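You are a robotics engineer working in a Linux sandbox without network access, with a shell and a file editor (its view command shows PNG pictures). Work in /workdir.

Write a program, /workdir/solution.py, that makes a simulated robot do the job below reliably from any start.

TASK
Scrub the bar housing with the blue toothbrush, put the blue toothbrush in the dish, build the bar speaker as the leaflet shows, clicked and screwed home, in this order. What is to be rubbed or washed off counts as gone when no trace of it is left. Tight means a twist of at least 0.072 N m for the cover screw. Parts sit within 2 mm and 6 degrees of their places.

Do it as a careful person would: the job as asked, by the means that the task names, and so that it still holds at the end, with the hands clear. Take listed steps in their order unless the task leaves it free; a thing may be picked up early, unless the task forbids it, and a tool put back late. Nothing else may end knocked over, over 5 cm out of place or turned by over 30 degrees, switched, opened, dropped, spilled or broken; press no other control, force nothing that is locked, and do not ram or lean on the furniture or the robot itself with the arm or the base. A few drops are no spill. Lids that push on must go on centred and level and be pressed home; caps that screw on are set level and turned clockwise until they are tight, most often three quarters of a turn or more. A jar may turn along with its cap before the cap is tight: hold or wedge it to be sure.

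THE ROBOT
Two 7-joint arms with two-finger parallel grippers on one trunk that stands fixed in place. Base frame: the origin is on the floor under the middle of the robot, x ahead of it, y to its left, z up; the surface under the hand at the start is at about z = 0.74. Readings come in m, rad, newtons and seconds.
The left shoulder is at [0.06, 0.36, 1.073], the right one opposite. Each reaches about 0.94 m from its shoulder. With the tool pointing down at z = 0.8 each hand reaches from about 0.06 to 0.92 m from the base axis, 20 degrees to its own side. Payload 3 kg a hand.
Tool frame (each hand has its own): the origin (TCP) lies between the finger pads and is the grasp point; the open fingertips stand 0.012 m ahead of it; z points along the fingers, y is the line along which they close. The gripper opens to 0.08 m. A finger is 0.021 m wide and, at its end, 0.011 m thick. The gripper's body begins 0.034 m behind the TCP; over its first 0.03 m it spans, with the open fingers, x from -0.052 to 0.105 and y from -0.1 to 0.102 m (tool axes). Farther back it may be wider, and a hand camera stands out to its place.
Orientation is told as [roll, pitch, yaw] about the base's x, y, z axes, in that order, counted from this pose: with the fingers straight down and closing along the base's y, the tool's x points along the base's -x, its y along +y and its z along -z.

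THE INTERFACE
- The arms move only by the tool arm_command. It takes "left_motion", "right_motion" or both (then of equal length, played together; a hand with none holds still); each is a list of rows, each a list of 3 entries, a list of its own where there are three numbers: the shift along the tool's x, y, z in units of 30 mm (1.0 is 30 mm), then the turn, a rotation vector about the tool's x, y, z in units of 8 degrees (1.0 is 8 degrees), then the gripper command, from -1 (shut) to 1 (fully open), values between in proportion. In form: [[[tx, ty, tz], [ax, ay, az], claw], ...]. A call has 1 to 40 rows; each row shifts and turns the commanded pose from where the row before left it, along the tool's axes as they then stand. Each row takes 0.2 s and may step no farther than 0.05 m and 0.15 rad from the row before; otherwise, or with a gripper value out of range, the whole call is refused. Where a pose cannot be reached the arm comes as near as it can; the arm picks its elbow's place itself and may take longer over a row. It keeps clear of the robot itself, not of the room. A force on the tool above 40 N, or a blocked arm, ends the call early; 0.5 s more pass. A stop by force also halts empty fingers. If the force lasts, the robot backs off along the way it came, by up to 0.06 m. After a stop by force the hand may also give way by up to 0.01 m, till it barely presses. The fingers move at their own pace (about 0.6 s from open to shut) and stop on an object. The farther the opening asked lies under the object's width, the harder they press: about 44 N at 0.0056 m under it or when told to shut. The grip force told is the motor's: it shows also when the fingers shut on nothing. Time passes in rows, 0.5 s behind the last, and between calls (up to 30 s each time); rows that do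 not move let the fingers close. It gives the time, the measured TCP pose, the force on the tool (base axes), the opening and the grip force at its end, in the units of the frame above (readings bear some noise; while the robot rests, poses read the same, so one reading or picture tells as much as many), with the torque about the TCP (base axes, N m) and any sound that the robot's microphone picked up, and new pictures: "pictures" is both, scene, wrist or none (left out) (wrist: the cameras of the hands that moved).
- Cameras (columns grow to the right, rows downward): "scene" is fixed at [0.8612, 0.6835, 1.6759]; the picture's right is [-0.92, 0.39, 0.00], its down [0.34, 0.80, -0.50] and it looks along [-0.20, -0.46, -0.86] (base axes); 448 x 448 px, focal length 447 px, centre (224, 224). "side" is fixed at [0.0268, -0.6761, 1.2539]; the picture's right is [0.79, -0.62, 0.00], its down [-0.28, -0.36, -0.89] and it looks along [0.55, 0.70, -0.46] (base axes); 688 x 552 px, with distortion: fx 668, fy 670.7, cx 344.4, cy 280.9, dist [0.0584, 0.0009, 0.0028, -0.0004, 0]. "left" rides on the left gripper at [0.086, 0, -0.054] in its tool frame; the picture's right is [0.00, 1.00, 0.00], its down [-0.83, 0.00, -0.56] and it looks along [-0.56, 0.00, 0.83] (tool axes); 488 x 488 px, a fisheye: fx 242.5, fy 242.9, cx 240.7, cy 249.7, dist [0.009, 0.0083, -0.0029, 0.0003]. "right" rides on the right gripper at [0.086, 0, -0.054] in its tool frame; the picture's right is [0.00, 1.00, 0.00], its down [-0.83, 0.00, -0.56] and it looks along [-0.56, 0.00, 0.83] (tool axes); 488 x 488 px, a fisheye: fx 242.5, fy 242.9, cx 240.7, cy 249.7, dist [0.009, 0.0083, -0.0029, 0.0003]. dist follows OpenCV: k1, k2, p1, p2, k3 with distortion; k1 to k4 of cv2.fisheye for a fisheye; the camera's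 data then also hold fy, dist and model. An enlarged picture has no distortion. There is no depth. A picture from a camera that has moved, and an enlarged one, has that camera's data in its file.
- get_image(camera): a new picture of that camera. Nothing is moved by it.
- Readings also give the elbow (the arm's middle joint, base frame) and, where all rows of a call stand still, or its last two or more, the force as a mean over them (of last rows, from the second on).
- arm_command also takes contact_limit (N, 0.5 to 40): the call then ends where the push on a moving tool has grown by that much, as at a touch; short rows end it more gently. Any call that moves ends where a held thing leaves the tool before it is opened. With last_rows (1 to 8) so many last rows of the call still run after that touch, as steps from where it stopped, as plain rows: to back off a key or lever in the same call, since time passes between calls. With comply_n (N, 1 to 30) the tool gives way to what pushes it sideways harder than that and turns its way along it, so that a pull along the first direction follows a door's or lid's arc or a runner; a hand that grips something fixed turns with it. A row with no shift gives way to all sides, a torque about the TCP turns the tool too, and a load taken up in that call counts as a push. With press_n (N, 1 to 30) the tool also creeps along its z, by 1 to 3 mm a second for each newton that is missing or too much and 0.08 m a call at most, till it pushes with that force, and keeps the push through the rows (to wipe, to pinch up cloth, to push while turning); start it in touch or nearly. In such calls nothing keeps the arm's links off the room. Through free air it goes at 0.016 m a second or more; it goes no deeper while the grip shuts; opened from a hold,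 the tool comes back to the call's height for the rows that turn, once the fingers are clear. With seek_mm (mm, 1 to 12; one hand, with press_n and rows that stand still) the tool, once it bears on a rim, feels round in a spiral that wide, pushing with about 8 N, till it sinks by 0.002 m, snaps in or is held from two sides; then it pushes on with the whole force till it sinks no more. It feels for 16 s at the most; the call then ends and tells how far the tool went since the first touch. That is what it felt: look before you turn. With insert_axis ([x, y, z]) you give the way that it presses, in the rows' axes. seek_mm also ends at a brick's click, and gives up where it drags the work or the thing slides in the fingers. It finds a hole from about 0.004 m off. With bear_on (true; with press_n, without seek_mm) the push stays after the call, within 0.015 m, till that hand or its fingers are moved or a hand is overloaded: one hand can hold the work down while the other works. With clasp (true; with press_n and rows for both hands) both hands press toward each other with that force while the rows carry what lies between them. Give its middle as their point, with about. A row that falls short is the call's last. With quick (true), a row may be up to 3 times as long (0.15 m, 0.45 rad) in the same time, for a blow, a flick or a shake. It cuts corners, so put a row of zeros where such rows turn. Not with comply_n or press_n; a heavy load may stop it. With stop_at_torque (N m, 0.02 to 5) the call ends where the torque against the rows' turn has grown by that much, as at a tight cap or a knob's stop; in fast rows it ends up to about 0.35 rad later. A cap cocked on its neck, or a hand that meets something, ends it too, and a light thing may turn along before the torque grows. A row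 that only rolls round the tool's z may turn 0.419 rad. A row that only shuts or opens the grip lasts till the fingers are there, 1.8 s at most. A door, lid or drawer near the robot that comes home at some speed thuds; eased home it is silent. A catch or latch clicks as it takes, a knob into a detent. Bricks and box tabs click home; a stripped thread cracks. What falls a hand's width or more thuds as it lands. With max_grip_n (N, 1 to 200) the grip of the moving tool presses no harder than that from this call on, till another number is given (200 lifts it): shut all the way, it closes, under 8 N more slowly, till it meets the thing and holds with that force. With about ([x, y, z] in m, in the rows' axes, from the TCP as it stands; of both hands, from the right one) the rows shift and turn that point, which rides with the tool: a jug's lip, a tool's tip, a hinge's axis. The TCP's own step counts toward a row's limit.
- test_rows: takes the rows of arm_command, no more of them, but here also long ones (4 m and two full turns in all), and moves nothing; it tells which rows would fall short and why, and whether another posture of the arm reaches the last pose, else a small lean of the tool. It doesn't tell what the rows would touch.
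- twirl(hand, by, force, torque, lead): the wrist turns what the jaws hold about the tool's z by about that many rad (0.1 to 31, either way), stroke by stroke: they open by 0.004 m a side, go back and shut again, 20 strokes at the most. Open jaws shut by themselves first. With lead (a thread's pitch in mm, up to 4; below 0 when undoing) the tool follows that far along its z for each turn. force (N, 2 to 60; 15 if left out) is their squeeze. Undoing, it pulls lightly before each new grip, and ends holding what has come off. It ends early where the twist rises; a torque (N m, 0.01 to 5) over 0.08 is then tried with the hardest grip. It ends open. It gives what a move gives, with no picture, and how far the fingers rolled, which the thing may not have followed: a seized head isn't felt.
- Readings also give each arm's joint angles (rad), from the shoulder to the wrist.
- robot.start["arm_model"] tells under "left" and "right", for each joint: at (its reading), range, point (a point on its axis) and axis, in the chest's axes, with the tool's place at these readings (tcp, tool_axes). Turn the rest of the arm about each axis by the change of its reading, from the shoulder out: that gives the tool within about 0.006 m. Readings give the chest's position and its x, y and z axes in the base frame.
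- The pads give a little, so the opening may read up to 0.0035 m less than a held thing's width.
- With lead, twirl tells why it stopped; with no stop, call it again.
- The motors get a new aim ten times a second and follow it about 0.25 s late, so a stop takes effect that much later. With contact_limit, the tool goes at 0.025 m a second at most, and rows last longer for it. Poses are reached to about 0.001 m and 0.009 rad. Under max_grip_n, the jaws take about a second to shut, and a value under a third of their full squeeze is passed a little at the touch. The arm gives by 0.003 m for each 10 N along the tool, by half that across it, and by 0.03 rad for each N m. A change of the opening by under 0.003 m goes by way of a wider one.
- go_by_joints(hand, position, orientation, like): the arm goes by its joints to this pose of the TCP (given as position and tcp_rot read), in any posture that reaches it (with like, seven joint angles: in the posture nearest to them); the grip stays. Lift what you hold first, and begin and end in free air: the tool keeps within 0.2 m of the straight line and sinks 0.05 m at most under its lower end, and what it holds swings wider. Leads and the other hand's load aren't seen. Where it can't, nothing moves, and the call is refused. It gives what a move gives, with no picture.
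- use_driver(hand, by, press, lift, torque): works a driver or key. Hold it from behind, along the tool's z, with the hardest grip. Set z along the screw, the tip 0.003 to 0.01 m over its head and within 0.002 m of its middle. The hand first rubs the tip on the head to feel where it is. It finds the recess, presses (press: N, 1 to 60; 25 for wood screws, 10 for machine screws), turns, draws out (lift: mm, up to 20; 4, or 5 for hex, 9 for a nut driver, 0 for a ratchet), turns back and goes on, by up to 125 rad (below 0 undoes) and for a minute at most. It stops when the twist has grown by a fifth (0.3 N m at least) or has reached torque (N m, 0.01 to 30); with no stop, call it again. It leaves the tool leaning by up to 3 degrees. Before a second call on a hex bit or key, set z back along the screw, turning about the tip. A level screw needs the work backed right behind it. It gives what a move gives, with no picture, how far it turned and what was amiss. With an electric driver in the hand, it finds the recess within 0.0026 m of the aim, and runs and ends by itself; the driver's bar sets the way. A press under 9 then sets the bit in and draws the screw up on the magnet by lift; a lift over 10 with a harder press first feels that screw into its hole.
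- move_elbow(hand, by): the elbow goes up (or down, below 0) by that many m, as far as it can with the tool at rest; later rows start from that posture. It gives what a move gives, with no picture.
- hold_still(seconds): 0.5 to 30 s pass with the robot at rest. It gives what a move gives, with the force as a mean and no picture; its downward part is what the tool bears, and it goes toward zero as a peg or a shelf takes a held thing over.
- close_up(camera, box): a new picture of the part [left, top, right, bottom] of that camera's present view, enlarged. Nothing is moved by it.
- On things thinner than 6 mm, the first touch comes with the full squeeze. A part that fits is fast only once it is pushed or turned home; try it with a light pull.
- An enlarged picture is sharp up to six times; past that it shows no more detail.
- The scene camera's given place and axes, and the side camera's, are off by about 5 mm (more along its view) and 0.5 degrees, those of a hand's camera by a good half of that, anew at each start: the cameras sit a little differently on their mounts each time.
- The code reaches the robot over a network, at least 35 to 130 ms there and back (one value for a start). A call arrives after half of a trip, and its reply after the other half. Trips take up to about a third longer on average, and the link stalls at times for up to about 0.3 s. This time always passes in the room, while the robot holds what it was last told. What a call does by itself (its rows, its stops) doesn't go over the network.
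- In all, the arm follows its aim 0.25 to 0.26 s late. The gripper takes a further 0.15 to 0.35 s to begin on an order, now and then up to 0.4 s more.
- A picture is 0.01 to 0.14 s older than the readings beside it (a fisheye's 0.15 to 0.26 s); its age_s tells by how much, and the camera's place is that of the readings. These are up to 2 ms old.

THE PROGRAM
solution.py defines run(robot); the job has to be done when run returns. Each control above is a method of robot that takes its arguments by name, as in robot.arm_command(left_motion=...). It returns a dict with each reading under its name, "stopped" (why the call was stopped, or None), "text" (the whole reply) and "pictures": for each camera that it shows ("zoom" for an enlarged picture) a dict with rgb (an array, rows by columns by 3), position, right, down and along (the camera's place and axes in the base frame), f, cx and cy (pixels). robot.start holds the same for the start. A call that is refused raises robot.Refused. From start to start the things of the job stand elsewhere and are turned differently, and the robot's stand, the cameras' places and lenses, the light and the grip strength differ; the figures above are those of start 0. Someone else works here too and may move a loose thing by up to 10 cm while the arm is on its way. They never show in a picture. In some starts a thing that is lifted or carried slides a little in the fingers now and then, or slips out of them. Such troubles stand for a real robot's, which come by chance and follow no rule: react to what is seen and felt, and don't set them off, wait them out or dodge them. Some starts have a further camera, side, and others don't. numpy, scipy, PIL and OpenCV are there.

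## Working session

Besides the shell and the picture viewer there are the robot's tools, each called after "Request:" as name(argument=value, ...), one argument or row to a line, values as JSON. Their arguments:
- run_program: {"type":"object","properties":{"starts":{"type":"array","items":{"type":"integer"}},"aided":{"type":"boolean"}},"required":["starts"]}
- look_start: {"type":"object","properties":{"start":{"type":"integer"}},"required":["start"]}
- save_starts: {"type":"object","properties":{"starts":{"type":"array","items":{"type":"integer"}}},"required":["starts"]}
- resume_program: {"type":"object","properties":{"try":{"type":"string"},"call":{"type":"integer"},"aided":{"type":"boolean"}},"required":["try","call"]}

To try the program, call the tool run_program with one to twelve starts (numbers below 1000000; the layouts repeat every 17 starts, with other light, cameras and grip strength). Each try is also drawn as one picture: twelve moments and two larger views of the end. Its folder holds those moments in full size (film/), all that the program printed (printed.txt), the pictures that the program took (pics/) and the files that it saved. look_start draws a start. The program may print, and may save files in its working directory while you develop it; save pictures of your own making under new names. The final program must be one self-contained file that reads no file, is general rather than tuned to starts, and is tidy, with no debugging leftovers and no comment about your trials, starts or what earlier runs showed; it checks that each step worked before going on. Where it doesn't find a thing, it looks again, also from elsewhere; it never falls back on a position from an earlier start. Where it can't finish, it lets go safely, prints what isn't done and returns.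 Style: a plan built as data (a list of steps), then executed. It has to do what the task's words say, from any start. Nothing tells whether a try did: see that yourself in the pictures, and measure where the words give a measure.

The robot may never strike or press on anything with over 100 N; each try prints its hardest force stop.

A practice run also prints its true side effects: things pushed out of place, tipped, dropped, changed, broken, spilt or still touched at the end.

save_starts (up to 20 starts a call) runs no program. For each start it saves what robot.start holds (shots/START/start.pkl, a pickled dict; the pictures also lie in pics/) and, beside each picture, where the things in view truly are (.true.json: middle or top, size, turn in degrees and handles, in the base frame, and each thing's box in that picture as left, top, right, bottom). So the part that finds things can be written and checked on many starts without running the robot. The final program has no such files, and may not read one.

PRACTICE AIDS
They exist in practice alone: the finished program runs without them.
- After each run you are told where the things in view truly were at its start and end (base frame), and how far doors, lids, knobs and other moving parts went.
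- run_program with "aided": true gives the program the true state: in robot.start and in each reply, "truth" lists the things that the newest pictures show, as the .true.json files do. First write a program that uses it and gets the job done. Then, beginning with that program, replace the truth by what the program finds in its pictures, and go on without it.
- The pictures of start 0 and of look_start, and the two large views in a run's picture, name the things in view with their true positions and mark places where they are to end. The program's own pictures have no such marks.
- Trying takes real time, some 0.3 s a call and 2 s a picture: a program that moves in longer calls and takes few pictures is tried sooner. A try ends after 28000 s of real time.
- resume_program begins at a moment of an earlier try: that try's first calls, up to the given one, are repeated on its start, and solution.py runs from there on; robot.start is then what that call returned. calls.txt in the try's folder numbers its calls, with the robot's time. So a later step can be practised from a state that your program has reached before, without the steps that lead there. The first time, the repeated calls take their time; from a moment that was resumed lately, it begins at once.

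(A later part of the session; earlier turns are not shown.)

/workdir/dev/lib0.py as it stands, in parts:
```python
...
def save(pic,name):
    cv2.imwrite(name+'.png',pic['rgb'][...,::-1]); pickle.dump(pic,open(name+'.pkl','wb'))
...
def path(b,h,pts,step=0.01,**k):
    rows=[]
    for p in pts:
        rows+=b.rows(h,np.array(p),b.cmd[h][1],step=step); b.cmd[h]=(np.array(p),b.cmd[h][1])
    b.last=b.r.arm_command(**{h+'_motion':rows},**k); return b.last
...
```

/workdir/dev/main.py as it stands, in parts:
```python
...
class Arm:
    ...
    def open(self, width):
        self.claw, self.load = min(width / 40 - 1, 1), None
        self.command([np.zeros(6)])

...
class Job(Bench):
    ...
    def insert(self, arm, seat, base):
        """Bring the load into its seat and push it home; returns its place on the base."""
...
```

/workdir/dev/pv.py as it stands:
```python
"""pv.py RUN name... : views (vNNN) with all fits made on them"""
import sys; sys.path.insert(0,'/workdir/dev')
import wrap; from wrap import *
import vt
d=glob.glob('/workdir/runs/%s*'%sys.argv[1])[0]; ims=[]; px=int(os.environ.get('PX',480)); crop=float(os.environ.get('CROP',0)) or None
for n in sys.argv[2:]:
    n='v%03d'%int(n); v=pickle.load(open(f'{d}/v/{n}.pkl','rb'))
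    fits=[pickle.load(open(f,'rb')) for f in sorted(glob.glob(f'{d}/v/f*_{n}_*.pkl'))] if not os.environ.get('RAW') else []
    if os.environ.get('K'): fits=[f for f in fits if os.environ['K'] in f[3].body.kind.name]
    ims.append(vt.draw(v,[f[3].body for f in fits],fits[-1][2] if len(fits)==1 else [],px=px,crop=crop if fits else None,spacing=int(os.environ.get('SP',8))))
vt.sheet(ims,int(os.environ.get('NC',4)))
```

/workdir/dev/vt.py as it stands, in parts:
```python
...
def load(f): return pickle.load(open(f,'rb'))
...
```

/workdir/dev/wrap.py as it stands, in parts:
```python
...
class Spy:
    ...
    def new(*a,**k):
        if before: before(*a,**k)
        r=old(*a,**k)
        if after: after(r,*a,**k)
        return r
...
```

Request:
run_program(
  starts=[28,25,22],
  aided=true,
)

```text
start 28: the program ran to its end; ended at 1119 s after 528 calls; force stops 5, the hardest at 40 N; side effects: bar tools power is still touched; picture: runs/045_start28/film.png
truly, at the start (base frame, m): blue toothbrush middle [0.86, 0.179, 0.758], turned -90.0 degrees; bar housing middle [0.615, 0.02, 0.764], turned -90.0 degrees; bar dish top [0.875, -0.065, 0.744], turned -90.0 degrees; bar cover middle [0.749, 0.002, 0.754], turned -88.0 degrees; driver gasket middle [0.579, 0.411, 0.752], turned -86.0 degrees; bar driver middle [0.829, 0.343, 0.753], turned -18.0 degrees; bass tube middle [0.767, 0.447, 0.755], turned 117.0 degrees; driver gasket middle [0.578, 0.317, 0.752], turned -97.0 degrees; bar driver middle [0.7, 0.373, 0.753], turned 128.0 degrees; bass tube middle [0.906, 0.464, 0.755], turned -124.0 degrees; bar battery middle [0.642, -0.25, 0.749], turned -163.0 degrees; main board middle [0.556, -0.268, 0.755], turned 15.0 degrees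; driver clamp middle [0.821, 0.491, 0.751], turned -101.0 degrees; rubber foot middle [0.537, -0.462, 0.747], turned 95.0 degrees; driver clamp middle [0.663, 0.489, 0.751], turned 52.0 degrees; rubber foot middle [0.653, -0.442, 0.747], turned 40.0 degrees
truly, at the end (base frame, m): blue toothbrush middle [0.86, 0.179, 0.758], turned -90.0 degrees; bar housing middle [0.615, 0.018, 0.77], turned -91.0 degrees; bar dish top [0.875, -0.065, 0.744], turned -90.0 degrees; bar cover middle [0.615, 0.018, 0.791], turned -90.0 degrees; driver gasket middle [0.579, 0.411, 0.752], turned -86.0 degrees; bar driver middle [0.829, 0.343, 0.753], turned -18.0 degrees; bass tube middle [0.767, 0.447, 0.755], turned 117.0 degrees; driver gasket middle [0.578, 0.317, 0.752], turned -97.0 degrees; bar driver middle [0.7, 0.373, 0.753], turned 128.0 degrees; bass tube middle [0.906, 0.464, 0.755], turned -124.0 degrees; bar battery middle [0.642, -0.25, 0.749], turned -163.0 degrees; main board middle [0.556, -0.268, 0.755], turned 15.0 degrees; driver clamp middle [0.821, 0.491, 0.751], turned -101.0 degrees; rubber foot middle [0.616, 0.2, 0.801], turned 154.0 degrees; driver clamp middle [0.663, 0.489, 0.751], turned 52.0 degrees; rubber foot middle [0.605, -0.491, 0.749], turned 122.0 degrees
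fit the rubber foot: the rubber foot is no longer where it was seen
fit the rubber foot: the rubber foot does not go home
fit the rubber foot: the rubber foot does not go home
fit the rubber foot: the rubber foot slipped out of the fingers
fit the rubber foot: the right arm did not get through: stopped in row 1 (right hand): the held thing left the tool; the commanded pose is now the measured one
FAILED at 17 fit the rubber foot
tighten a cover screw: the screw is not home
tighten a cover screw: the screw is not home
tighten a cover screw: the screw is not home
tighten a cover screw: the screw is not home
tighten a cover screw: the screw is not home
FAILED at 22 tighten a cover screw
calls 528 sim 1118.5 real 1961

start 25: the program ran to its end; ended at 871 s after 373 calls; force stops 0; side effects: bar tools power is still touched; picture: runs/045_start25/film.png
truly, at the start (base frame, m): blue toothbrush middle [0.66, 0.229, 0.758], turned -90.0 degrees; bar housing middle [0.415, 0.07, 0.764], turned -90.0 degrees; bar dish top [0.675, -0.015, 0.744], turned -90.0 degrees; bar cover middle [0.569, 0.051, 0.754], turned -90.0 degrees; driver gasket middle [0.38, 0.461, 0.752], turned -90.0 degrees; bar driver middle [0.518, 0.537, 0.753], turned 41.0 degrees; bass tube middle [0.71, 0.288, 0.755], turned -102.0 degrees; driver gasket middle [0.384, 0.368, 0.752], turned -88.0 degrees; bar driver middle [0.493, 0.392, 0.753], turned -110.0 degrees; bass tube middle [0.438, 0.506, 0.755], turned 83.0 degrees; bar battery middle [0.351, -0.297, 0.749], turned -76.0 degrees; main board middle [0.425, -0.443, 0.747], turned 118.0 degrees; driver clamp middle [0.325, 0.49, 0.751], turned 94.0 degrees; rubber foot middle [0.464, -0.169, 0.749], turned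 -177.0 degrees; driver clamp middle [0.596, 0.439, 0.751], turned 52.0 degrees; rubber foot middle [0.424, -0.279, 0.747], turned -30.0 degrees
truly, at the end (base frame, m): blue toothbrush middle [0.66, 0.229, 0.758], turned -90.0 degrees; bar housing middle [0.415, 0.07, 0.764], turned -90.0 degrees; bar dish top [0.675, -0.015, 0.744], turned -90.0 degrees; bar cover middle [0.56, 0.053, 0.754], turned -90.0 degrees; driver gasket middle [0.38, 0.461, 0.752], turned -90.0 degrees; bar driver middle [0.518, 0.537, 0.753], turned 41.0 degrees; bass tube middle [0.71, 0.288, 0.755], turned -102.0 degrees; driver gasket middle [0.384, 0.368, 0.752], turned -88.0 degrees; bar driver middle [0.493, 0.392, 0.753], turned -110.0 degrees; bass tube middle [0.438, 0.506, 0.755], turned 83.0 degrees; bar battery middle [0.351, -0.297, 0.749], turned -76.0 degrees; main board middle [0.425, -0.443, 0.747], turned 118.0 degrees; driver clamp middle [0.325, 0.49, 0.751], turned 94.0 degrees; rubber foot middle [0.464, -0.169, 0.749], turned -177.0 degrees; driver clamp middle [0.596, 0.439, 0.751], turned 52.0 degrees; rubber foot middle [0.56, -0.128, 0.77], turned -30.0 degrees
fit the cover: the cover is no longer where it was seen
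fit the cover: the cover is no longer where it was seen
fit the cover: the cover is no longer where it was seen
fit the cover: the cover is no longer where it was seen
fit the cover: the cover is no longer where it was seen
FAILED at 15 fit the cover
fit the rubber foot: the rubber foot does not go home
fit the rubber foot: neither hand can take the rubber foot as it lies
fit the rubber foot: neither hand can take the rubber foot as it lies
fit the rubber foot: neither hand can take the rubber foot as it lies
fit the rubber foot: neither hand can take the rubber foot as it lies
fit the rubber foot: neither hand can take the rubber foot as it lies
FAILED at 17 fit the rubber foot
fit the screw: the screw does not sit in its place
fit the screw: the screw is no longer where it was seen
fit the screw: neither hand can take the screw as it lies
fit the screw: neither hand can take the screw as it lies
fit the screw: neither hand can take the screw as it lies
FAILED at 18 fit the screw
fit the screw: neither hand can take the screw as it lies
fit the screw: neither hand can take the screw as it lies
fit the screw: neither hand can take the screw as it lies
fit the screw: neither hand can take the screw as it lies
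fit the screw: neither hand can take the screw as it lies
FAILED at 19 fit the screw
tighten a cover screw: the screw is not home
tighten a cover screw: the right arm did not get through: out of reach
tighten a cover screw: the right arm did not get through: out of reach
tighten a cover screw: the screw is not home
tighten a cover screw: the screw is not home
FAILED at 22 tighten a cover screw
calls 373 sim 871.2 real 2097

start 22: the program ran to its end; ended at 798 s after 353 calls; force stops 5, the hardest at 40 N; side effects: bar tools power is still touched; picture: runs/045_start22/film.png
truly, at the start (base frame, m): blue toothbrush middle [0.76, 0.229, 0.758], turned -90.0 degrees; bar housing middle [0.515, 0.07, 0.764], turned -90.0 degrees; bar dish top [0.775, -0.015, 0.744], turned -90.0 degrees; bar cover middle [0.659, 0.055, 0.754], turned -86.0 degrees; driver gasket middle [0.484, 0.471, 0.752], turned -91.0 degrees; bar driver middle [0.586, 0.468, 0.753], turned -28.0 degrees; bass tube middle [0.745, 0.479, 0.755], turned 170.0 degrees; driver gasket middle [0.48, 0.369, 0.752], turned -90.0 degrees; bar driver middle [0.565, 0.372, 0.753], turned -64.0 degrees; bass tube middle [0.451, 0.56, 0.755], turned 78.0 degrees; bar battery middle [0.547, -0.389, 0.749], turned -48.0 degrees; main board middle [0.452, -0.23, 0.754], turned -73.0 degrees; driver clamp middle [0.69, 0.346, 0.751], turned 4.0 degrees; rubber foot middle [0.804, -0.329, 0.747], turned -21.0 degrees; driver clamp middle [0.644, 0.575, 0.751], turned 179.0 degrees; rubber foot middle [0.575, -0.185, 0.747], turned -106.0 degrees
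truly, at the end (base frame, m): blue toothbrush middle [0.76, 0.229, 0.758], turned -90.0 degrees; bar housing middle [0.515, 0.069, 0.764], turned -91.0 degrees; bar dish top [0.775, -0.015, 0.744], turned -90.0 degrees; bar cover middle [0.515, 0.068, 0.785], turned -91.0 degrees; driver gasket middle [0.484, 0.471, 0.752], turned -91.0 degrees; bar driver middle [0.586, 0.468, 0.753], turned -28.0 degrees; bass tube middle [0.745, 0.479, 0.755], turned 170.0 degrees; driver gasket middle [0.48, 0.369, 0.752], turned -90.0 degrees; bar driver middle [0.565, 0.372, 0.753], turned -64.0 degrees; bass tube middle [0.451, 0.56, 0.755], turned 78.0 degrees; bar battery middle [0.547, -0.389, 0.749], turned -48.0 degrees; main board middle [0.452, -0.23, 0.754], turned -73.0 degrees; driver clamp middle [0.69, 0.346, 0.751], turned 4.0 degrees; rubber foot middle [0.804, -0.329, 0.747], turned -21.0 degrees; driver clamp middle [0.644, 0.575, 0.751], turned 179.0 degrees; rubber foot middle [0.513, -0.113, 0.801], turned -92.0 degrees
fit the rubber foot: the right arm did not get through: out of reach
fit the rubber foot: the right arm did not get through: out of reach
fit the rubber foot: the right arm did not get through: out of reach
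fit the rubber foot: the right arm did not get through: out of reach
fit the rubber foot: the right arm did not get through: out of reach
FAILED at 16 fit the rubber foot
tighten a cover screw: the screw is not home
tighten a cover screw: the screw is not home
tighten a cover screw: the screw is not home
tighten a cover screw: the screw is not home
tighten a cover screw: the screw is not home
FAILED at 22 tighten a cover screw
calls 353 sim 798.2 real 1217
```

```bash
cd /workdir; cat /tmp/lay/log.txt | tr '\n' ';'; echo; W=165 dev/lg 045_start28 14 17 | tr -s ' ' | cut -c1-165
```

```text
0 missing driver 1;0 59s;1 missing driver 1;1 missing blue plug 1;1 60s;2 missing cover 1;2 missing driver 1;2 62s;3 129s;4 missing screw 1;4 62s;5 60s;6 missing driver 1;6 missing blue plug 1;6 68s;7 missing screw 2;7 62s;8 missing driver 2;8 missing blue plug 1;8 57s;9 missing driver 1;9 64s;10 60s;11 missing driver 1;11 63s;12 missing driver 1;12 58s;13 57s;14 missing driver 1;14 55s;15 missing driver 1;15 58s;16 missing blue plug 1;16 missing screw 1;16 61s;
 61 126 266 STEP 14 measure the housing
 73 173 300 fit housing [614.7 19.7 0. -0. 0. -0.1] d [-0.2 -0. -0. 0. 0. -0. ] e0.62 c0.84 o1.00 n18582 v022 v023 v024
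 73 173 300 STEP 15 fit the cover
 77 185 312 search cover | [748.8 1.8 0. 0. -0. 2.4] e0.56 c0.90 q0.52 v025
 77 185 313 grasp cover right [ 0. 0. 24.3 0. -0. -90. ] open 66 cost 1.7
 81 193 321 fit cover [748.6 1.5 0.2 -0. -0. 2.4] d [-0.3 -0.3 0.2 -0. 0. 0. ] e0.59 c0.92 o1.00 n7536 v025 v026
 89 205 338 fit cover [616.3 19.7 44.3 -0.3 -0.3 -0. ] d [-0. 0.1 0.2 -0.3 -0.3 0. ] e0.73 c0.86 o1.00 n2140 v027
 89 205 338 fit housing [614.7 19.7 0. -0. 0. -0.1] d [0. 0. 0. 0. 0. 0.] e0.00 c0.00 o1.00 n0 BAD v027
 109 233 376 fit housing [614.7 19.7 0. -0. 0. -0.1] d [0. 0. 0. 0. 0. 0.] e0.00 c0.00 o1.00 n0 BAD v029 v030 v031
 109 233 377 fit cover [614.7 19.6 31.4 0. -0. -0.1] d [-0. -0.1 0.7 0. -0. 0. ] e0.64 c0.93 o1.00 n18984 v029 v030 v031
 109 233 377 sits True [-0. -0.1 0.7 0. -0. 0. ] clicked False
 109 233 377 truth bar cover [ 0. 0. 45.] yaw 0 tilt 0
 109 233 377 STEP 16 fit the rubber foot
 112 239 387 search rubber foot | [ 537.1 -462.3 -0. 0. -0. -0. ] e0.58 c0.93 q0.55 v032
 112 239 388 grasp rubber foot right [ -0. 0. 19. 0. -0. -60.] open 28 cost 2.1
 116 248 395 fit rubber foot [ 537.1 -462.4 -0. -0. -0. 0. ] d [-0. -0.1 -0. -0. -0. -0. ] e0.54 c0.93 o1.00 n1498 v032 v033
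 124 262 410 fit rubber foot [619.3 200.3 64. -4.2 -2.8 59.9] d [ 3.8 -0.1 -1.2 -0. -5. -0.2] e0.51 c0.43 o0.70 n330 BAD v034
 124 262 410 fit cover [615. 19.4 31.4 0. -0. -0. ] d [ 0.3 -0.2 -0. -0. 0. 0. ] e0.70 c0.86 o1.00 n1751 v034
 136 279 429 fit cover [614.9 18.8 31.4 0. -0. 0. ] d [-0.1 -0.5 0. 0. 0. 0. ] e0.68 c0.95 o1.00 n5061 v035 v036
 136 279 429 fit rubber foot [614.9 199.9 53.5 0.1 0.1 60. ] d [-0. 0. -0.3 -0.1 0.2 0. ] e0.64 c0.96 o1.00 n1027 v035 v036
 136 279 429 sits True [-0. 0. -0.3 -0.1 0.2 0. ] clicked True
 136 279 429 truth rubber foot [ 0. 180. 61.] yaw 244 tilt 0
 136 279 429 STEP 17 fit the rubber foot
 139 286 439 search rubber foot | [ 655.1 -444.2 1.4 -9.9 -8.1 0.7] e0.62 c0.93 q0.52 v037
 139 286 440 grasp rubber foot right [ -0. 0. 19. -0. 0. -30.] open 28 cost 1.3
 143 295 448 fit rubber foot [ 653.4 -441.6 -0. -0. -0. 0. ] d [-1.7 2.6 -1.4 9.8 8.2 -0. ] e0.25 c0.46 o1.00 n1468 BAD v037 v038
 143 295 448 SETBACK the rubber foot is no longer where it was seen
 146 300 452 search rubber foot v039
 149 303 460 search rubber foot | [ 601.2 -496.7 0. -0. -0. 0. ] e0.55 c0.89 q0.51 v040
 152 309 468 search rubber foot | [ 600.8 -498. 7.2 0. -0. -0. ] e0.57 c0.94 q0.50 v041
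 152 309 469 grasp rubber foot right [ -0. 0. 19. 0. -0. -60.] open 28 cost 0.2
 156 318 476 fit rubber foot [ 600.5 -497.8 -0. 0. 0. 0. ] d [-0.3 0.2 -7.2 -0. 0. 0. ] e0.43 c0.91 o1.00 n1500 v041 v042
 156 318 477 grasp rubber foot right [ -0. 0. 19. 0. -0. -60.] open 28 cost 0.2
 160 322 482 fit rubber foot [ 600.5 -497.7 -0. -0. 0. -0. ] d [-0. 0. -0. -0. 0. 0.] e0.41 c0.89 o1.00 n2354 v041 v042 v043
 168 335 495 fit rubber foot [ 614.9 -161.8 65.3 0.3 0.1 30.1] d [-0.1 0.2 -0. 0. -0. -0. ] e0.31 c0.50 o1.00 n442 BAD v044
 168 335 495 fit cover [615. 19. 31.4 0. -0. -0.1] d [ 0. 0.2 -0. 0. 0. -0.1] e0.68 c0.92 o1.00 n1858 v044
 181 354 524 fit rubber foot [ 613.5 -161.5 65.9 -0.1 -0.1 30.1] d [ 0.1 0. 0. -0. -0.1 0. ] e0.28 c0.50 o1.00 n392 BAD v045
 181 354 524 fit cover [614.7 19.1 31.4 0. -0. -0.2] d [-0.2 0.1 0. -0. 0. -0.1] e0.68 c0.92 o1.00 n1861 v045
 194 372 551 fit rubber foot [ 614.2 -161.3 64.1 0. 0.2 29.5] d [-0.1 0.1 -0. -0. -0.1 -0. ] e0.24 c0.48 o1.00 n391 BAD v046
 194 372 551 fit cover [615.1 19. 31.4 0. -0. -0.2] d [ 0.4 -0.2 -0. 0. 0. 0. ] e0.65 c0.92 o1.00 n1876 v046
 203 386 574 SETBACK the rubber foot does not go home
 212 401 592 search rubber foot | [ 601.7 -496.1 8.3 -0. -0. 0. ] e0.58 c0.93 q0.51 v047
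 212 401 593 grasp rubber foot right [ -0. 0. 19. 0. -0. -60.] open 28 cost 0.2
 216 410 601 fit rubber foot [ 601.5 -495.8 -0. 0. 0. 0. ] d [-0.3 0.3 -8.3 0. 0. -0. ] e0.44 c0.91 o1.00 n1488 v047 v048
 216 410 602 grasp rubber foot right [ -0. 0. 19. 0. -0. -60.] open 28 cost 0.2
 220 415 607 fit rubber foot [ 601.4 -495.8 0. 0. 0. 0. ] d [-0. -0. 0. 0. 0. 0.] e0.43 c0.89 o1.00 n2331 v047 v048 v049
 229 428 620 fit rubber foot [ 614.7 -162.5 64.6 -0.4 0.3 30. ] d [-0. 0.2 -0. -0.2 -0.1 -0. ] e0.32 c0.49 o1.00 n404 BAD v050
 229 428 620 fit cover [614.7 18.9 31.4 0. -0. -0.3] d [-0.4 -0.1 -0. 0. 0. -0.1] e0.68 c0.92 o1.00 n1817 v050
 242 446 650 fit rubber foot [ 613.9 -163. 64.5 -0.1 0.4 29.5] d [ 0.1 0. 0. -0. 0.1 -0. ] e0.27 c0.48 o1.00 n374 BAD v051
 242 446 650 fit cover [614.2 18.3 31.4 0. -0. -0.5] d [-0.5 -0.6 -0. 0. 0. -0.2] e0.67 c0.92 o1.00 n1823 v051
 255 465 684 fit rubber foot [ 615.8 -163.6 67.1 -1. -0.3 29.4] d [ 2.4 -1.5 2.6 -0.7 -0.6 -0.1] e0.34 c0.56 o0.70 n375 BAD v052
 255 465 684 fit cover [614.2 18.4 31.4 0. -0. -0.6] d [-0. 0.1 -0. 0. 0. -0.1] e0.66 c0.92 o1.00 n1858 v052
 264 478 717 SETBACK the rubber foot does not go home
 273 494 736 search rubber foot | [ 603.8 -494.9 8.9 -0. 0. -0. ] e0.55 c0.92 q0.49 v053
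 273 494 737 grasp rubber foot right [ -0. 0. 19. 0. -0. -60.] open 28 cost 0.2
 277 502 745 fit rubber foot [ 603.6 -494. -0. -0. 0. -0. ] d [-0.2 0.9 -8.9 0. -0. 0. ] e0.44 c0.92 o1.00 n1484 v053 v054
 277 502 746 grasp rubber foot right [ -0. 0. 19. 0. -0. -60.] open 28 cost 0.2
 281 507 752 fit rubber foot [ 603.3 -493.9 -0. 0. 0. 0. ] d [-0.2 0.1 -0. 0. 0. -0. ] e0.43 c0.90 o1.00 n2343 v053 v054 v055
 289 519 766 fit rubber foot [ 611.5 -163.5 65.7 -0. -0.2 29.7] d [ 0.1 0.1 0. -0.2 -0.2 0. ] e0.35 c0.44 o1.00 n421 BAD v056
 289 519 766 fit cover [614.1 18.4 31.4 0. -0. -0.6] d [-0.1 -0. -0. 0. 0. -0. ] e0.68 c0.92 o1.00 n1767 v056
 302 567 892 fit rubber foot [ 613.2 -161.9 64.4 -0. -0.1 29.4] d [ 0.4 -0. 0. -0.1 0. 0. ] e0.28 c0.45 o1.00 n370 BAD v057
 302 567 892 fit cover [615.7 18.4 31.4 0. -0. 0.4] d [ 1.6 0. -0. -0. 0. 0.9] e0.65 c0.92 o1.00 n1891 v057
 314 595 961 fit rubber foot [ 617.1 -162.7 65.1 -0.1 -0.2 30.7] d [ 0.2 0. 0. -0.1 0. 0. ] e0.26 c0.46 o1.00 n363 BAD v058
 314 595 961 fit cover [616.5 19.7 31.4 0. -0. 0.1] d [ 0.8 1.3 -0. 0. 0. -0.2] e0.68 c0.92 o1.00 n1771 v058
 323 638 1072 SETBACK the rubber foot does not go home
 324 642 1076 SETBACK the rubber foot slipped out of the fingers
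 325 642 1077 SETBACK the right arm did not get through: stopped in row 1 (right hand): the held thing left the tool; the commanded pose is now the measured one
 325 642 1077 truth rubber foot [ -1. 181. 61.] yaw 245 tilt 0
```

```bash
cd /workdir && export OMP_NUM_THREADS=1; K=foot PX=330 NC=4 SP=14 python3 dev/pv.py 045_start28 33 34 37 38 41 42 44 58; python3 - <<'P'
import sys; sys.path.insert(0,'/workdir/dev')
import wrap,pickle
for n in (36,37,38,39,41,42,44,48):
    v=pickle.load(open('/workdir/runs/045_start28/v/v%03d.pkl'%n,'rb'))
    print(n,[(t['centre'],t['tilt']) for t in v.truth if 'foot' in t['name']])
P
```

```text
36 [([0.615, 0.2, 0.801], 0), ([0.653, -0.442, 0.747], 0)]
37 [([0.615, 0.2, 0.801], 0), ([0.653, -0.442, 0.747], 0)]
38 [([0.615, 0.2, 0.801], 0), ([0.602, -0.497, 0.748], 42)]
39 [([0.615, 0.2, 0.801], 0), ([0.602, -0.497, 0.748], 42)]
41 [([0.615, 0.2, 0.801], 0), ([0.602, -0.497, 0.748], 42)]
42 [([0.615, 0.2, 0.801], 0), ([0.602, -0.497, 0.748], 42)]
44 [([0.615, 0.2, 0.801], 0), ([0.616, -0.161, 0.817], 51)]
48 [([0.615, 0.2, 0.801], 0), ([0.603, -0.495, 0.747], 42)]
```

View /tmp/a.png

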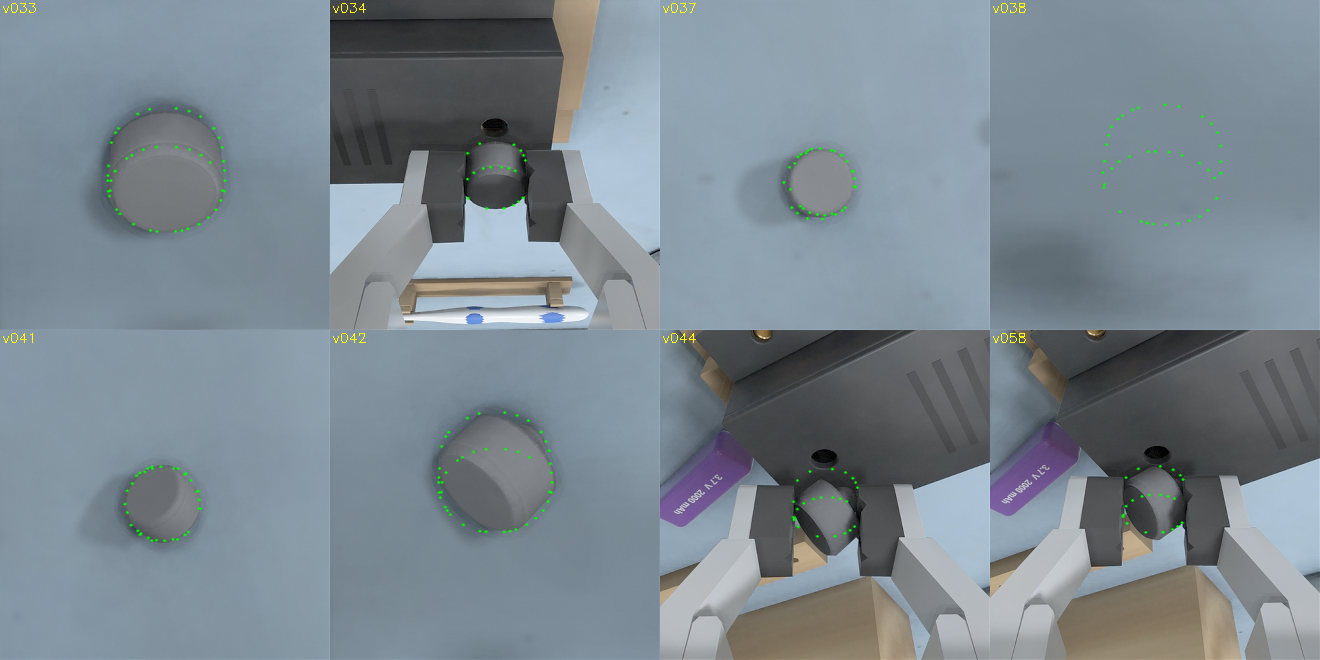

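```bash
cd /workdir && W=165 dev/lg 045_start25 15 15 | tr -s ' ' | cut -c1-150 | head -8; W=190 dev/lgm 045_start22 16 16 | head -16;  W=330 dev/lgm 045_start22 22 22 | grep -v "pic v" | head -48
```

```text
 76 164 298 STEP 15 fit the cover
 80 177 311 search cover | [563.3 53. 0. -0.1 -0. 179.8] e0.61 c0.53 q0.36 v026
 80 177 312 grasp cover right [-0. -0. 24.3 0. -0. 90. ] open 66 cost 0.5
 84 184 319 fit cover [563.3 53.1 -0. -0.1 -0. 179.8] d [ 0. 0.1 -0. 0.1 -0. -0. ] e0.36 c0.60 o0.96 n7380 BAD v026 v027
 84 184 319 SETBACK the cover is no longer where it was seen
 87 190 326 search cover | [563.4 52.8 -0. 0.1 0. -0.2] e0.61 c0.74 q0.50 v028
 87 190 327 grasp cover right [ 0. 0. 24.3 0. -0. -90. ] open 66 cost 0.5
 91 197 334 fit cover [563.4 52.8 -0. 0.1 0. -0.2] d [ 0. 0. -0. 0. -0. 0.] e0.36 c0.75 o0.97 n7370 BAD v028 v029
 110 230 371 STEP 16 fit the rubber foot
 111 236 375 . arm r 20 [ 822. -402.9 111.1] [ -0.2 8.1 -75. ] F [0.5 0.6 0. ] o58.6 
 113 238 377 pic v032 right
 113 238 380 search rubber foot | [ 803.9 -329.3 0. -0. -0. 0. ] e0.65 c0.93 q0.62 v032
 113 238 395 grasp rubber foot right [ 1.8 -0.9 22.8 -5. -10. 180. ] open 28 cost 17.6
 114 253 403 . arm r 1 [ 822.1 -402.6 111.3] [ -0.1 8. -75.1] F [ 0.7 -0.2 0.2] o27.8 
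 115 257 406 . arm r 15 [ 812.9 -358.2 165.8] [ -8.9 -1.8 -141.2] F [-0.5 -0.6 0.3] o27.8 right hand out of reach, approached as far as the arm can: row 10 (row 10: joint 7 at its end (1 is 
 115 257 406 SETBACK the right arm did not get through: out of reach
 115 257 419 grasp rubber foot right [ 1.8 -0.9 22.8 -5. -10. 180. ] open 28 cost 17.6
 116 270 426 . arm r 1 [ 812.9 -358.1 165.7] [ -8.9 -1.7 -141.2] F [0.3 0.2 0.2] o27.8 
 117 271 427 . arm r 6 [ 812.8 -357. 165.3] [ -8.9 -1.7 -141.2] F [ 0.8 -0.6 -0.1] o27.8 right hand out of reach, approached as far as the arm can: row 1 (row 1: joint 7 at its end (1 is at 
 117 271 427 SETBACK the right arm did not get through: out of reach
 117 271 441 grasp rubber foot right [ 1.8 -0.9 22.8 -5. -10. 180. ] open 28 cost 17.6
 118 284 448 . arm r 1 [ 812.7 -357.1 165.4] [ -8.9 -1.7 -141.2] F [-0.2 -0.3 0.5] o27.8 
 119 285 449 . arm r 9 [ 812.5 -357.1 166.5] [ -8.9 -1.7 -141.2] F [-0.3 -0.8 0.1] o27.8 right hand out of reach, approached as far as the arm can: row 4 (row 4: joint 7 at its end (1 is at 
 119 285 449 SETBACK the right arm did not get through: out of reach
 268 546 779 STEP 22 tighten a cover screw
 269 552 784 . arm r 28 [ 714.2 -211.6 293.2] [ -0.2 -6.4 -59.8] F [-0.3 -0.4 -0.7] o10.9 
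 272 558 788 . arm r 13 [ 710.6 -229.1 291.3] [-0.2 -6.2 29.9] F [ 0. -0.2 -0.3] o10.9 
 274 559 791 fit tool block [ 719.7 -265.4 -0. 0. 0.1 -0.1] d [-0. -0.3 0. -0. 0. 0. ] e0.55 c0.96 o1.00 n1765 v058 v059
 274 559 791 fit electric driver [ 720. -223. 5.9 0.1 0.4 179.8] d [ 0.3 0.4 -0.1 -0.5 0.1 179.9] e0.81 c0.83 o1.00 n1635 v058 v059
 274 559 792 grasp electric driver right [ -0. 0. 199. 0. -0. 180.] open 51 cost 0.2
 275 562 793 . arm r 1 [ 710.6 -229.1 291.2] [-0.2 -6.2 29.9] F [ 0.3 0.7 -1. ] o51.2 
 276 563 795 . arm r 5 [ 719.1 -223. 253.5] [-0.5 -0.3 -0.2] F [-0.4 0.3 0.5] o51.2 
 277 564 796 . arm r 2 conta=6 [ 719. -222.8 245.1] [-0.5 -0.3 -0.1] F [-1.1 0.4 -0.6] o51.2 
 279 566 799 fit electric driver [ 720.2 -222.7 6.1 0. 0.5 179.7] d [ 0.2 0.3 0.1 0. -0.1 -0.1] e0.82 c0.87 o0.88 n2357 v058 v059 v060
 280 567 800 . arm r 1 [ 719. -223. 235.1] [-0.5 -0.3 -0.1] F [-0.1 -0.4 1.2] o51.2 
 281 569 801 . arm r 7 conta=4 [ 718.3 -222.2 205.1] [-0.5 -0.3 -0.1] F [0.4 1. 1.7] o51.2 
 282 571 804 . arm r 1 [ 718.2 -222.7 205.4] [-0.4 -0.6 -0.2] F [ 0.6 -0.4 0.1] o42.0 
 284 576 811 . arm r 13 [ 474.6 -112. 273.4] [-0.2 0.3 29.8] F [-0.8 -0.8 -2.7] o42.0 
 285 577 813 . arm r 4 conta=6 [ 475.4 -112.9 254.1] [-0.2 0.3 29.8] F [-0.6 0.1 -2.3] o42.0 
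 287 578 816 fit electric driver [ 474. -112.8 55. -0.3 -0.4 -150.4] d [-1.5 0.9 0. 0.3 0.4 -0.1] e0.48 c0.91 o1.00 n728 v061
 287 578 816 fit cover [514.3 66.3 31.5 -0. -0. -0.3] d [-0. -2.6 0. -0. 0. -0.1] e0.63 c0.70 o1.00 n2771 v061
 287 578 816 fit screw [ 475. -113.4 33.3 1.1 -0.3 -150.3] d [-0.2 1. 0. -1.1 -0.2 -0. ] e0.45 c0.82 o1.00 n275 v061
 288 580 818 . arm r 2 [ 474.4 -114.1 254.2] [-0.8 0. 29.8] F [-0.2 0.2 -3.4] o42.0 
 289 581 819 . arm r 2 [ 474. -112.6 251.4] [-0.8 -0.1 29.8] F [-0.2 -0.8 -1.8] o42.0 
 290 635 943 . use r 0 [ 473.6 -108.9 227.1] [-1.1 0.3 30.6] F [ 0.7 0.6 -3.6] o42.0 stopped: the force on the tool passed its limit at 40 N (the readings are from after the stop); the commanded pose is now the measured one turned: 0.0
 291 636 945 . arm r 1 [ 473.3 -108.3 241.4] [-1.2 0.4 30.7] F [ 0.4 0.5 -3.4] o42.0 
 292 638 948 . arm r 7 [ 403.7 -157.1 252.6] [ -0.2 -10.8 30.7] F [ 0. 1. -3.2] o42.0 
 295 642 955 . arm r 7 [523.7 -86.2 262. ] [-0.1 24. 30.6] F [-1.1 -0.8 -3.2] o42.0 
 297 644 959 fit cover [514.8 68.1 31.5 -0. -0. -0.5] d [ 0.5 1.8 -0. 0. -0. -0.2] e0.35 c0.62 o1.00 n3314 BAD v062 v063
 297 644 959 fit screw [ 469.8 -106.2 29.5 -1.7 -1.9 -0.2] d [-5.2 8.4 0.9 -1.7 -1.8 -0. ] e0.16 c0.74 o0.80 n640 BAD v062 v063
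 297 644 959 sits False [0. 0. 0. 0. 0. 0.] clicked False
 297 644 959 SETBACK the screw is not home
 298 646 962 . arm r 5 [ 474.5 -113.7 273.7] [-0.6 0.1 44.8] F [-0.3 0.1 -3.3] o42.0 
 299 648 964 . arm r 5 conta=6 [ 475.1 -114.6 249.1] [-0.5 0.1 44.8] F [ 0.2 -0.3 -3.1] o42.0 
 301 649 967 fit electric driver [ 470.2 -117. 50.3 -0.5 -1.5 -135.9] d [-5. -2.1 0. -0.5 1.4 -0.5] e0.26 c0.18 o1.00 n762 BAD v064
 301 649 967 fit cover [514.1 68. 31.5 -0. -0. -0.3] d [-0.2 1.7 0. -0. 0. -0.1] e0.59 c0.90 o1.00 n2255 v064
 301 649 968 fit screw [ 474.8 -112.6 28.6 -0.7 0.2 -0.3] d [ 0.2 0.3 0. -0.7 0.2 -0. ] e0.67 c0.93 o1.00 n255 v064
 302 650 969 . arm r 2 [ 474.4 -112.6 249.4] [-0.6 0.1 44.8] F [ 0. 0.1 -3.4] o42.0 
 303 651 970 . arm r 2 [ 475.2 -111.2 245.7] [-0.6 0.1 44.8] F [ 0.4 -0.2 -4.3] o42.0 
 304 674 1004 . use r 0 [ 473.6 -111.7 225.5] [-0.3 0. 44.8] F [-0.1 0.1 -4. ] o42.0 stopped: the force on the tool passed its limit at 40 N (the readings are from after the stop); the commanded pose is now the measured one turned: 0.0
 305 675 1007 . arm r 1 [ 473.7 -111.8 240.7] [-0.4 0.1 44.7] F [-0.5 -0.4 -3.9] o42.0 
 306 677 1010 . arm r 6 [ 416.3 -171.5 253.4] [ 0.2 -10.9 44.7] F [ 0.6 0.8 -2.6] o42.0 
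 309 680 1016 . arm r 6 [515.4 -72.7 260.8] [ 0. 23.9 44.8] F [-0.2 -0.6 -2.7] o42.0 
 311 682 1020 fit cover [515.3 68.2 31.5 -0. -0. -0.6] d [ 1.2 0.2 -0. 0. -0. -0.2] e0.43 c0.53 o1.00 n3109 BAD v065 v066
 311 682 1020 fit screw [ 477.9 -126.1 32.6 2.6 0.8 -0.3] d [ 3.3 -13.3 4. 2.7 0.8 -0. ] e0.19 c0.90 o0.80 n640 BAD v065 v066
 311 682 1020 sits False [0. 0. 0. 0. 0. 0.] clicked False
 311 682 1020 SETBACK the screw is not home
 312 684 1023 . arm r 4 [ 473.3 -113.3 273.4] [-0.4 -0.1 44.6] F [-0.2 0.7 -3.6] o42.0 
 313 686 1025 . arm r 5 conta=6 [ 474.1 -112.5 250.3] [-0.4 -0.1 44.7] F [ 0.8 0.1 -3.7] o42.0 
 315 687 1028 fit electric driver [ 469.9 -116.7 51.1 0.1 -1.8 -135.7] d [-4.4 -4.8 0.1 -1.3 1.2 -0.3] e0.16 c0.18 o1.00 n763 BAD v067
 315 687 1028 fit cover [514.5 68.2 31.5 -0. -0. -0.4] d [ 0.4 0.2 0. -0. 0. -0.1] e0.60 c0.89 o1.00 n2254 v067
 315 687 1028 fit screw [ 474.8 -112.1 28.6 -0.6 0.2 -0.4] d [ 0.1 0.4 0. -0.5 0.2 0. ] e0.67 c0.88 o1.00 n270 v067
```

```bash
cd /workdir && export OMP_NUM_THREADS=1; grep -m1 -h "out of reach" runs/045_start22/log.txt | cut -c100-500; grep -h "^ *115 " runs/045_start22/calls.txt | cut -c1-300; K=cover PX=440 NC=3 SP=10 python3 dev/pv.py 045_start25 26 27 29; cp /tmp/a.png /tmp/b.png; PX=440 NC=3 SP=12 python3 dev/pv.py 045_start22 61 62 64; python3 -c "
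from PIL import Image
a,b=Image.open('/tmp/b.png'),Image.open('/tmp/a.png'); c=Image.new('RGB',(a.width,a.height*2)); c.paste(a,(0,0)); c.paste(b,(0,a.height)); c.save('/tmp/a.png')"; grep "search cover" runs/045_start25/log.txt | head -1 | cut -c1-200; python3 - <<'P'
import sys; sys.path.insert(0,'/workdir/dev')
import wrap,pickle
for n in (5,26,27,29,35):
    v=pickle.load(open('/workdir/runs/045_start25/v/v%03d.pkl'%n,'rb'))
    print(n,[(t['centre'],t['tilt'],t['yaw']) for t in v.truth if 'cover' in t['name']])
P
W=200 dev/lgm 045_start28 22 22 | grep -E "use r|fit (screw|elec)" | cut -c1-260 | head -20
```

```text
  right hand out of reach, approached as far as the arm can: row 10 (row 10: joint 7 at its end (1 is at the shoulder); short by 0.022 m and 0.14 rad)
115 256.9 s arm_command
  64  118  148   search cover | [569.1  51.    0.2  -0.2  -0.  179.9] e0.52 c0.82 q0.44 | [276.1  10.3  -0.    0.   -0.  171.6] e0.05 c0.45 q0.02 v013
5 [([0.569, 0.051, 0.754], 0, -90.0)]
26 [([0.569, 0.051, 0.754], 0, -90.0)]
27 [([0.569, 0.051, 0.754], 0, -90.0)]
29 [([0.569, 0.051, 0.754], 0, -90.0)]
35 [([0.569, 0.051, 0.754], 0, -90.0)]
 448 851 1341 fit electric driver [ 820. -273. 5.8 0. 0.4 179.8] d [ 0.3 0.7 -0.2 -0.6 0.1 179.7] e0.78 c0.85 o1.00 n1640 v079 v080
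 453 858 1348 fit electric driver [ 820.2 -272.7 5.9 -0.1 0.5 -179.9] d [ 0.2 0.3 0. 0.1 -0.1 0.3] e0.82 c0.88 o0.88 n2367 v079 v080 v081
 462 872 1367 fit electric driver [ 580.9 -164.4 56.5 0.8 0.2 -150.6] d [ 1.7 -1.2 0. -0.4 -0.5 -0.5] e0.52 c0.86 o1.00 n680 v082
 462 872 1367 fit screw [ 576.2 -163.2 33.3 -0.4 0.3 30.1] d [-0.1 0.4 0. -0.4 -0. -0. ] e0.67 c0.90 o1.00 n335 v082
 465 930 1527 . use r 0 [ 579.2 -160.6 227. ] [ 0.4 0.9 30.5] F [ 0.1 -0.2 -3.3] o42.1 stopped: the force on the tool passed its limit at 40 N (the readings are from after the stop); the commanded pos
 472 939 1554 fit screw [ 575.7 -166.1 28.4 0.2 -0.1 0.1] d [-0.3 -2.2 0. 0.2 -0. -0. ] e0.10 c0.01 o1.00 n615 BAD v083 v084
 476 946 1577 fit electric driver [ 574.9 -155.1 49.8 -1.9 1.5 -135. ] d [-0.6 9. 0.2 2.6 0.2 -0. ] e0.19 c0.29 o1.00 n662 BAD v085
 476 946 1577 fit screw [ 574.7 -162.4 28.4 -0.8 0.1 -0.3] d [ 0.1 0.4 0. -0.8 0.1 -0. ] e0.65 c0.88 o1.00 n270 v085
 479 970 1637 . use r 0 [ 574.5 -162.6 225.5] [ 0.1 -0.6 45.6] F [ 0. 0.5 -4. ] o42.1 stopped: the force on the tool passed its limit at 40 N (the readings are from after the stop); the commanded pose
 486 979 1659 fit screw [ 580.1 -168.9 27. 2.1 2. -0.2] d [ 5.5 -6.1 -1.4 2.1 2. 0. ] e0.18 c0.71 o0.80 n495 BAD v086 v087
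 490 985 1675 fit electric driver [ 575.9 -153.7 50.1 -1.9 1.8 -135.4] d [-0.3 9.1 0.2 2.7 0.2 -0.2] e0.21 c0.33 o1.00 n606 BAD v088
 490 985 1675 fit screw [ 574.8 -162.6 28.4 -0.7 0.1 -0.3] d [ 0.1 0.4 0. -0.7 0.2 0. ] e0.65 c0.87 o1.00 n300 v088
 493 1019 1764 . use r 0 [ 574.2 -161.8 227.4] [-0.1 -0.6 45.8] F [ 0.4 -0.1 -3. ] o42.1 stopped: the force on the tool passed its limit at 40 N (the readings are from after the stop); the commanded p
 500 1028 1785 fit screw [ 581. -171. 24.5 2.1 2.1 -0.3] d [ 6.3 -8. -3.9 2.1 2.2 0. ] e0.19 c0.68 o0.80 n370 BAD v089 v090
 504 1033 1798 fit electric driver [ 570. -167.4 51.4 0. -2.1 -135.2] d [-4.5 -4.9 0.1 -1.4 1.3 0.1] e0.19 c0.17 o1.00 n762 BAD v091
 504 1033 1798 fit screw [ 574.6 -162.4 28.4 -0.7 0. -0.4] d [ 0.2 0.4 0. -0.7 0.1 -0. ] e0.65 c0.88 o1.00 n280 v091
 507 1073 1876 . use r 0 [ 573.9 -163.5 226.3] [ 0.3 -0.6 45.4] F [ 0.2 0.4 -3. ] o42.1 stopped: the force on the tool passed its limit at 40 N (the readings are from after the stop); the commanded po
 514 1081 1892 fit screw [ 576.4 -163.6 28.4 0. 0.1 -0.4] d [ 1.9 -0.8 -0. 0. 0.1 0. ] e0.13 c0.01 o1.00 n620 BAD v092 v093
 518 1087 1903 fit electric driver [ 575.3 -154.3 50.7 -1.9 2. -135.3] d [ 0.4 9.9 0.2 2.9 -0.1 0. ] e0.17 c0.29 o1.00 n641 BAD v094
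 518 1087 1903 fit screw [ 574.4 -162.4 28.4 -0.7 0.1 -0.5] d [ 0.1 0.4 0. -0.7 0.2 -0. ] e0.64 c0.87 o1.00 n265 v094
```

View /tmp/a.png

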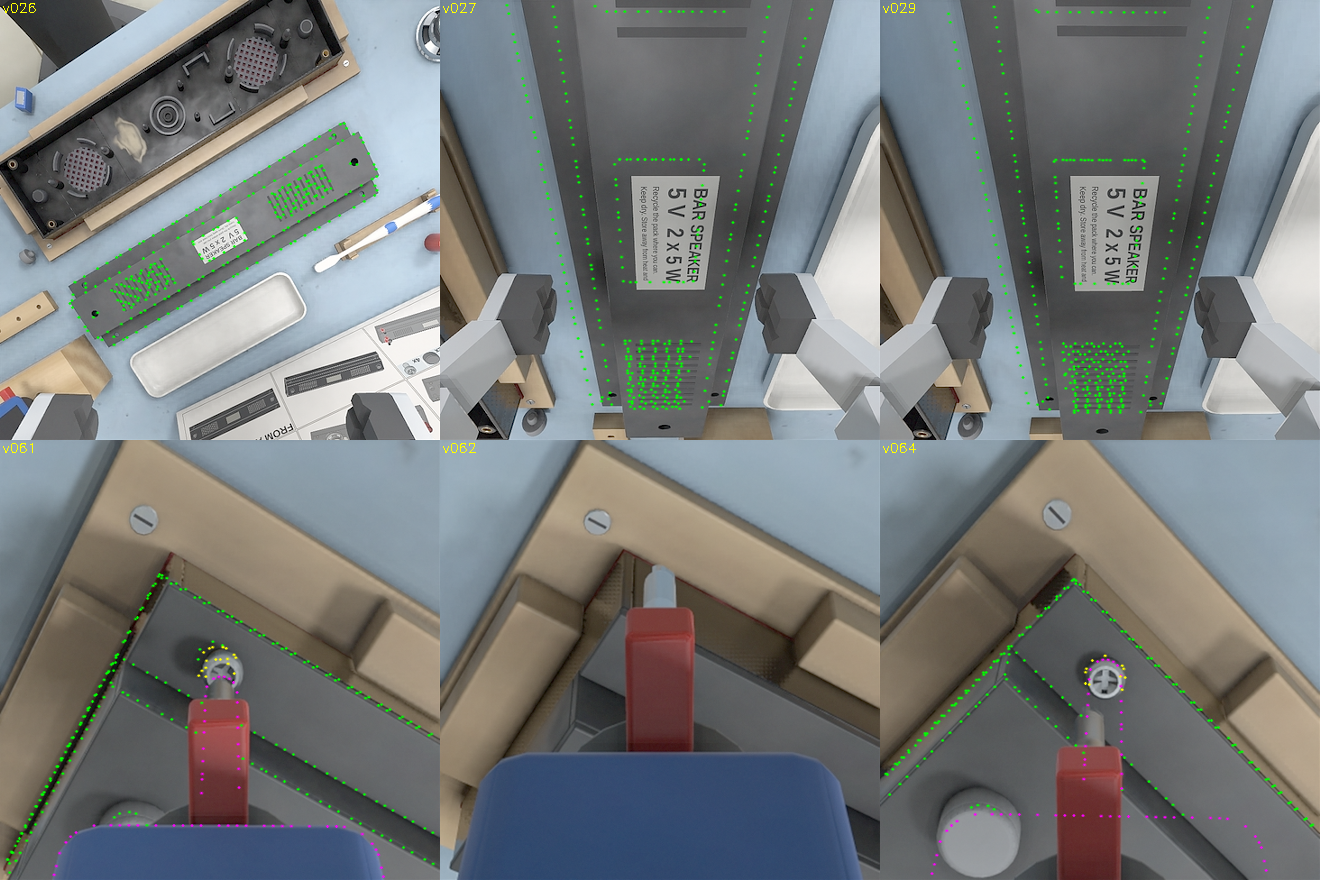

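```bash
cd /workdir && grep -h "calib" runs/045*/log.txt | cut -c1-160; W=330 dev/lgm 045_start28 22 22 | tail -12 | cut -c1-300; dev/lg 045_start25 14 14 | cut -c1-200
```

```text
  48   94   97   calib right [-0.01, 1.22, -3.67, -0.11, -0.07, -0.01] [515.1  69.9   0.   -0.    0.   -0.1]
  61  122  124   calib left [1.17, -0.86, 1.7, 0.2, 0.03, -0.25] [515.1  69.8   0.   -0.    0.   -0. ]
  51   90  101   calib right [-0.7, 6.56, -1.55, 1.94, -0.07, 0.15] [414.7  68.8   0.   -0.    0.   -0.2]
  64  118  130   calib left [1.61, 1.16, 6.04, -0.18, -0.15, 0.22] [414.7  70.1   0.   -0.    0.   -0. ]
  48   96  100   calib right [-2.18, -0.89, -4.35, -0.03, 0.41, 0.24] [614.8  19.7   0.   -0.    0.    0. ]
  61  126  128   calib left [-0.85, -1.61, 6.29, 0.09, 0.15, 0.32] [614.9  19.8   0.   -0.    0.   -0. ]
 520 1089 1906 . arm r 2 [ 574.6 -163.1 246.2] [ 0.5 0.3 45.2] F [ 0.4 -0.1 -4.1] o42.1 
 521 1110 1942 . use r 0 [ 574.1 -162.5 225.6] [ 0. -0.4 45.3] F [ 0.6 0.1 -4.5] o42.1 stopped: the force on the tool passed its limit at 40 N (the readings are from after the stop); the commanded pose is now the measured one turned: 0.0
 522 1111 1945 . arm r 1 [ 574.4 -162.5 239.8] [ 0.1 -0.6 45.3] F [ 1. 0.4 -5. ] o42.1 
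 523 1113 1949 . arm r 6 [ 515.2 -223.7 253.2] [ -0.1 -11.1 45.2] F [-0.1 -0.9 -3. ] o42.1 
 525 1115 1953 pic v095 right
 526 1117 1957 . arm r 6 [ 614.2 -120.9 260.7] [-0.1 23.8 45.2] F [ 0.3 0.4 -3.8] o42.1 
 528 1118 1960 pic v096 right
 528 1118 1960 fit cover [615.3 18. 31.4 0. -0. -0.5] d [ 1. 0.2 0. -0. 0. 0. ] e0.18 c0.44 o1.00 n3141 BAD v095 v096
 528 1118 1961 fit screw [ 581.4 -171. 27.6 1.6 0.9 -0.5] d [ 7.1 -8.2 -0.8 1.6 0.9 0. ] e0.11 c0.87 o0.80 n560 BAD v095 v096
 528 1118 1961 sits False [0. 0. 0. 0. 0. 0.] clicked False
 528 1118 1961 SETBACK the screw is not home
 528 1118 1961 truth bar cover [ 0. 0. 51.] yaw 0 tilt 2
  64  118  264 STEP 14 measure the housing
  76  164  298   fit housing [414.8  70.    0.   -0.    0.   -0. ] d [ 0.2 -0.1 -0.  -0.   0.   0. ] e0.66 c0.89 o1.00 n18151  v023 v024 v025
```

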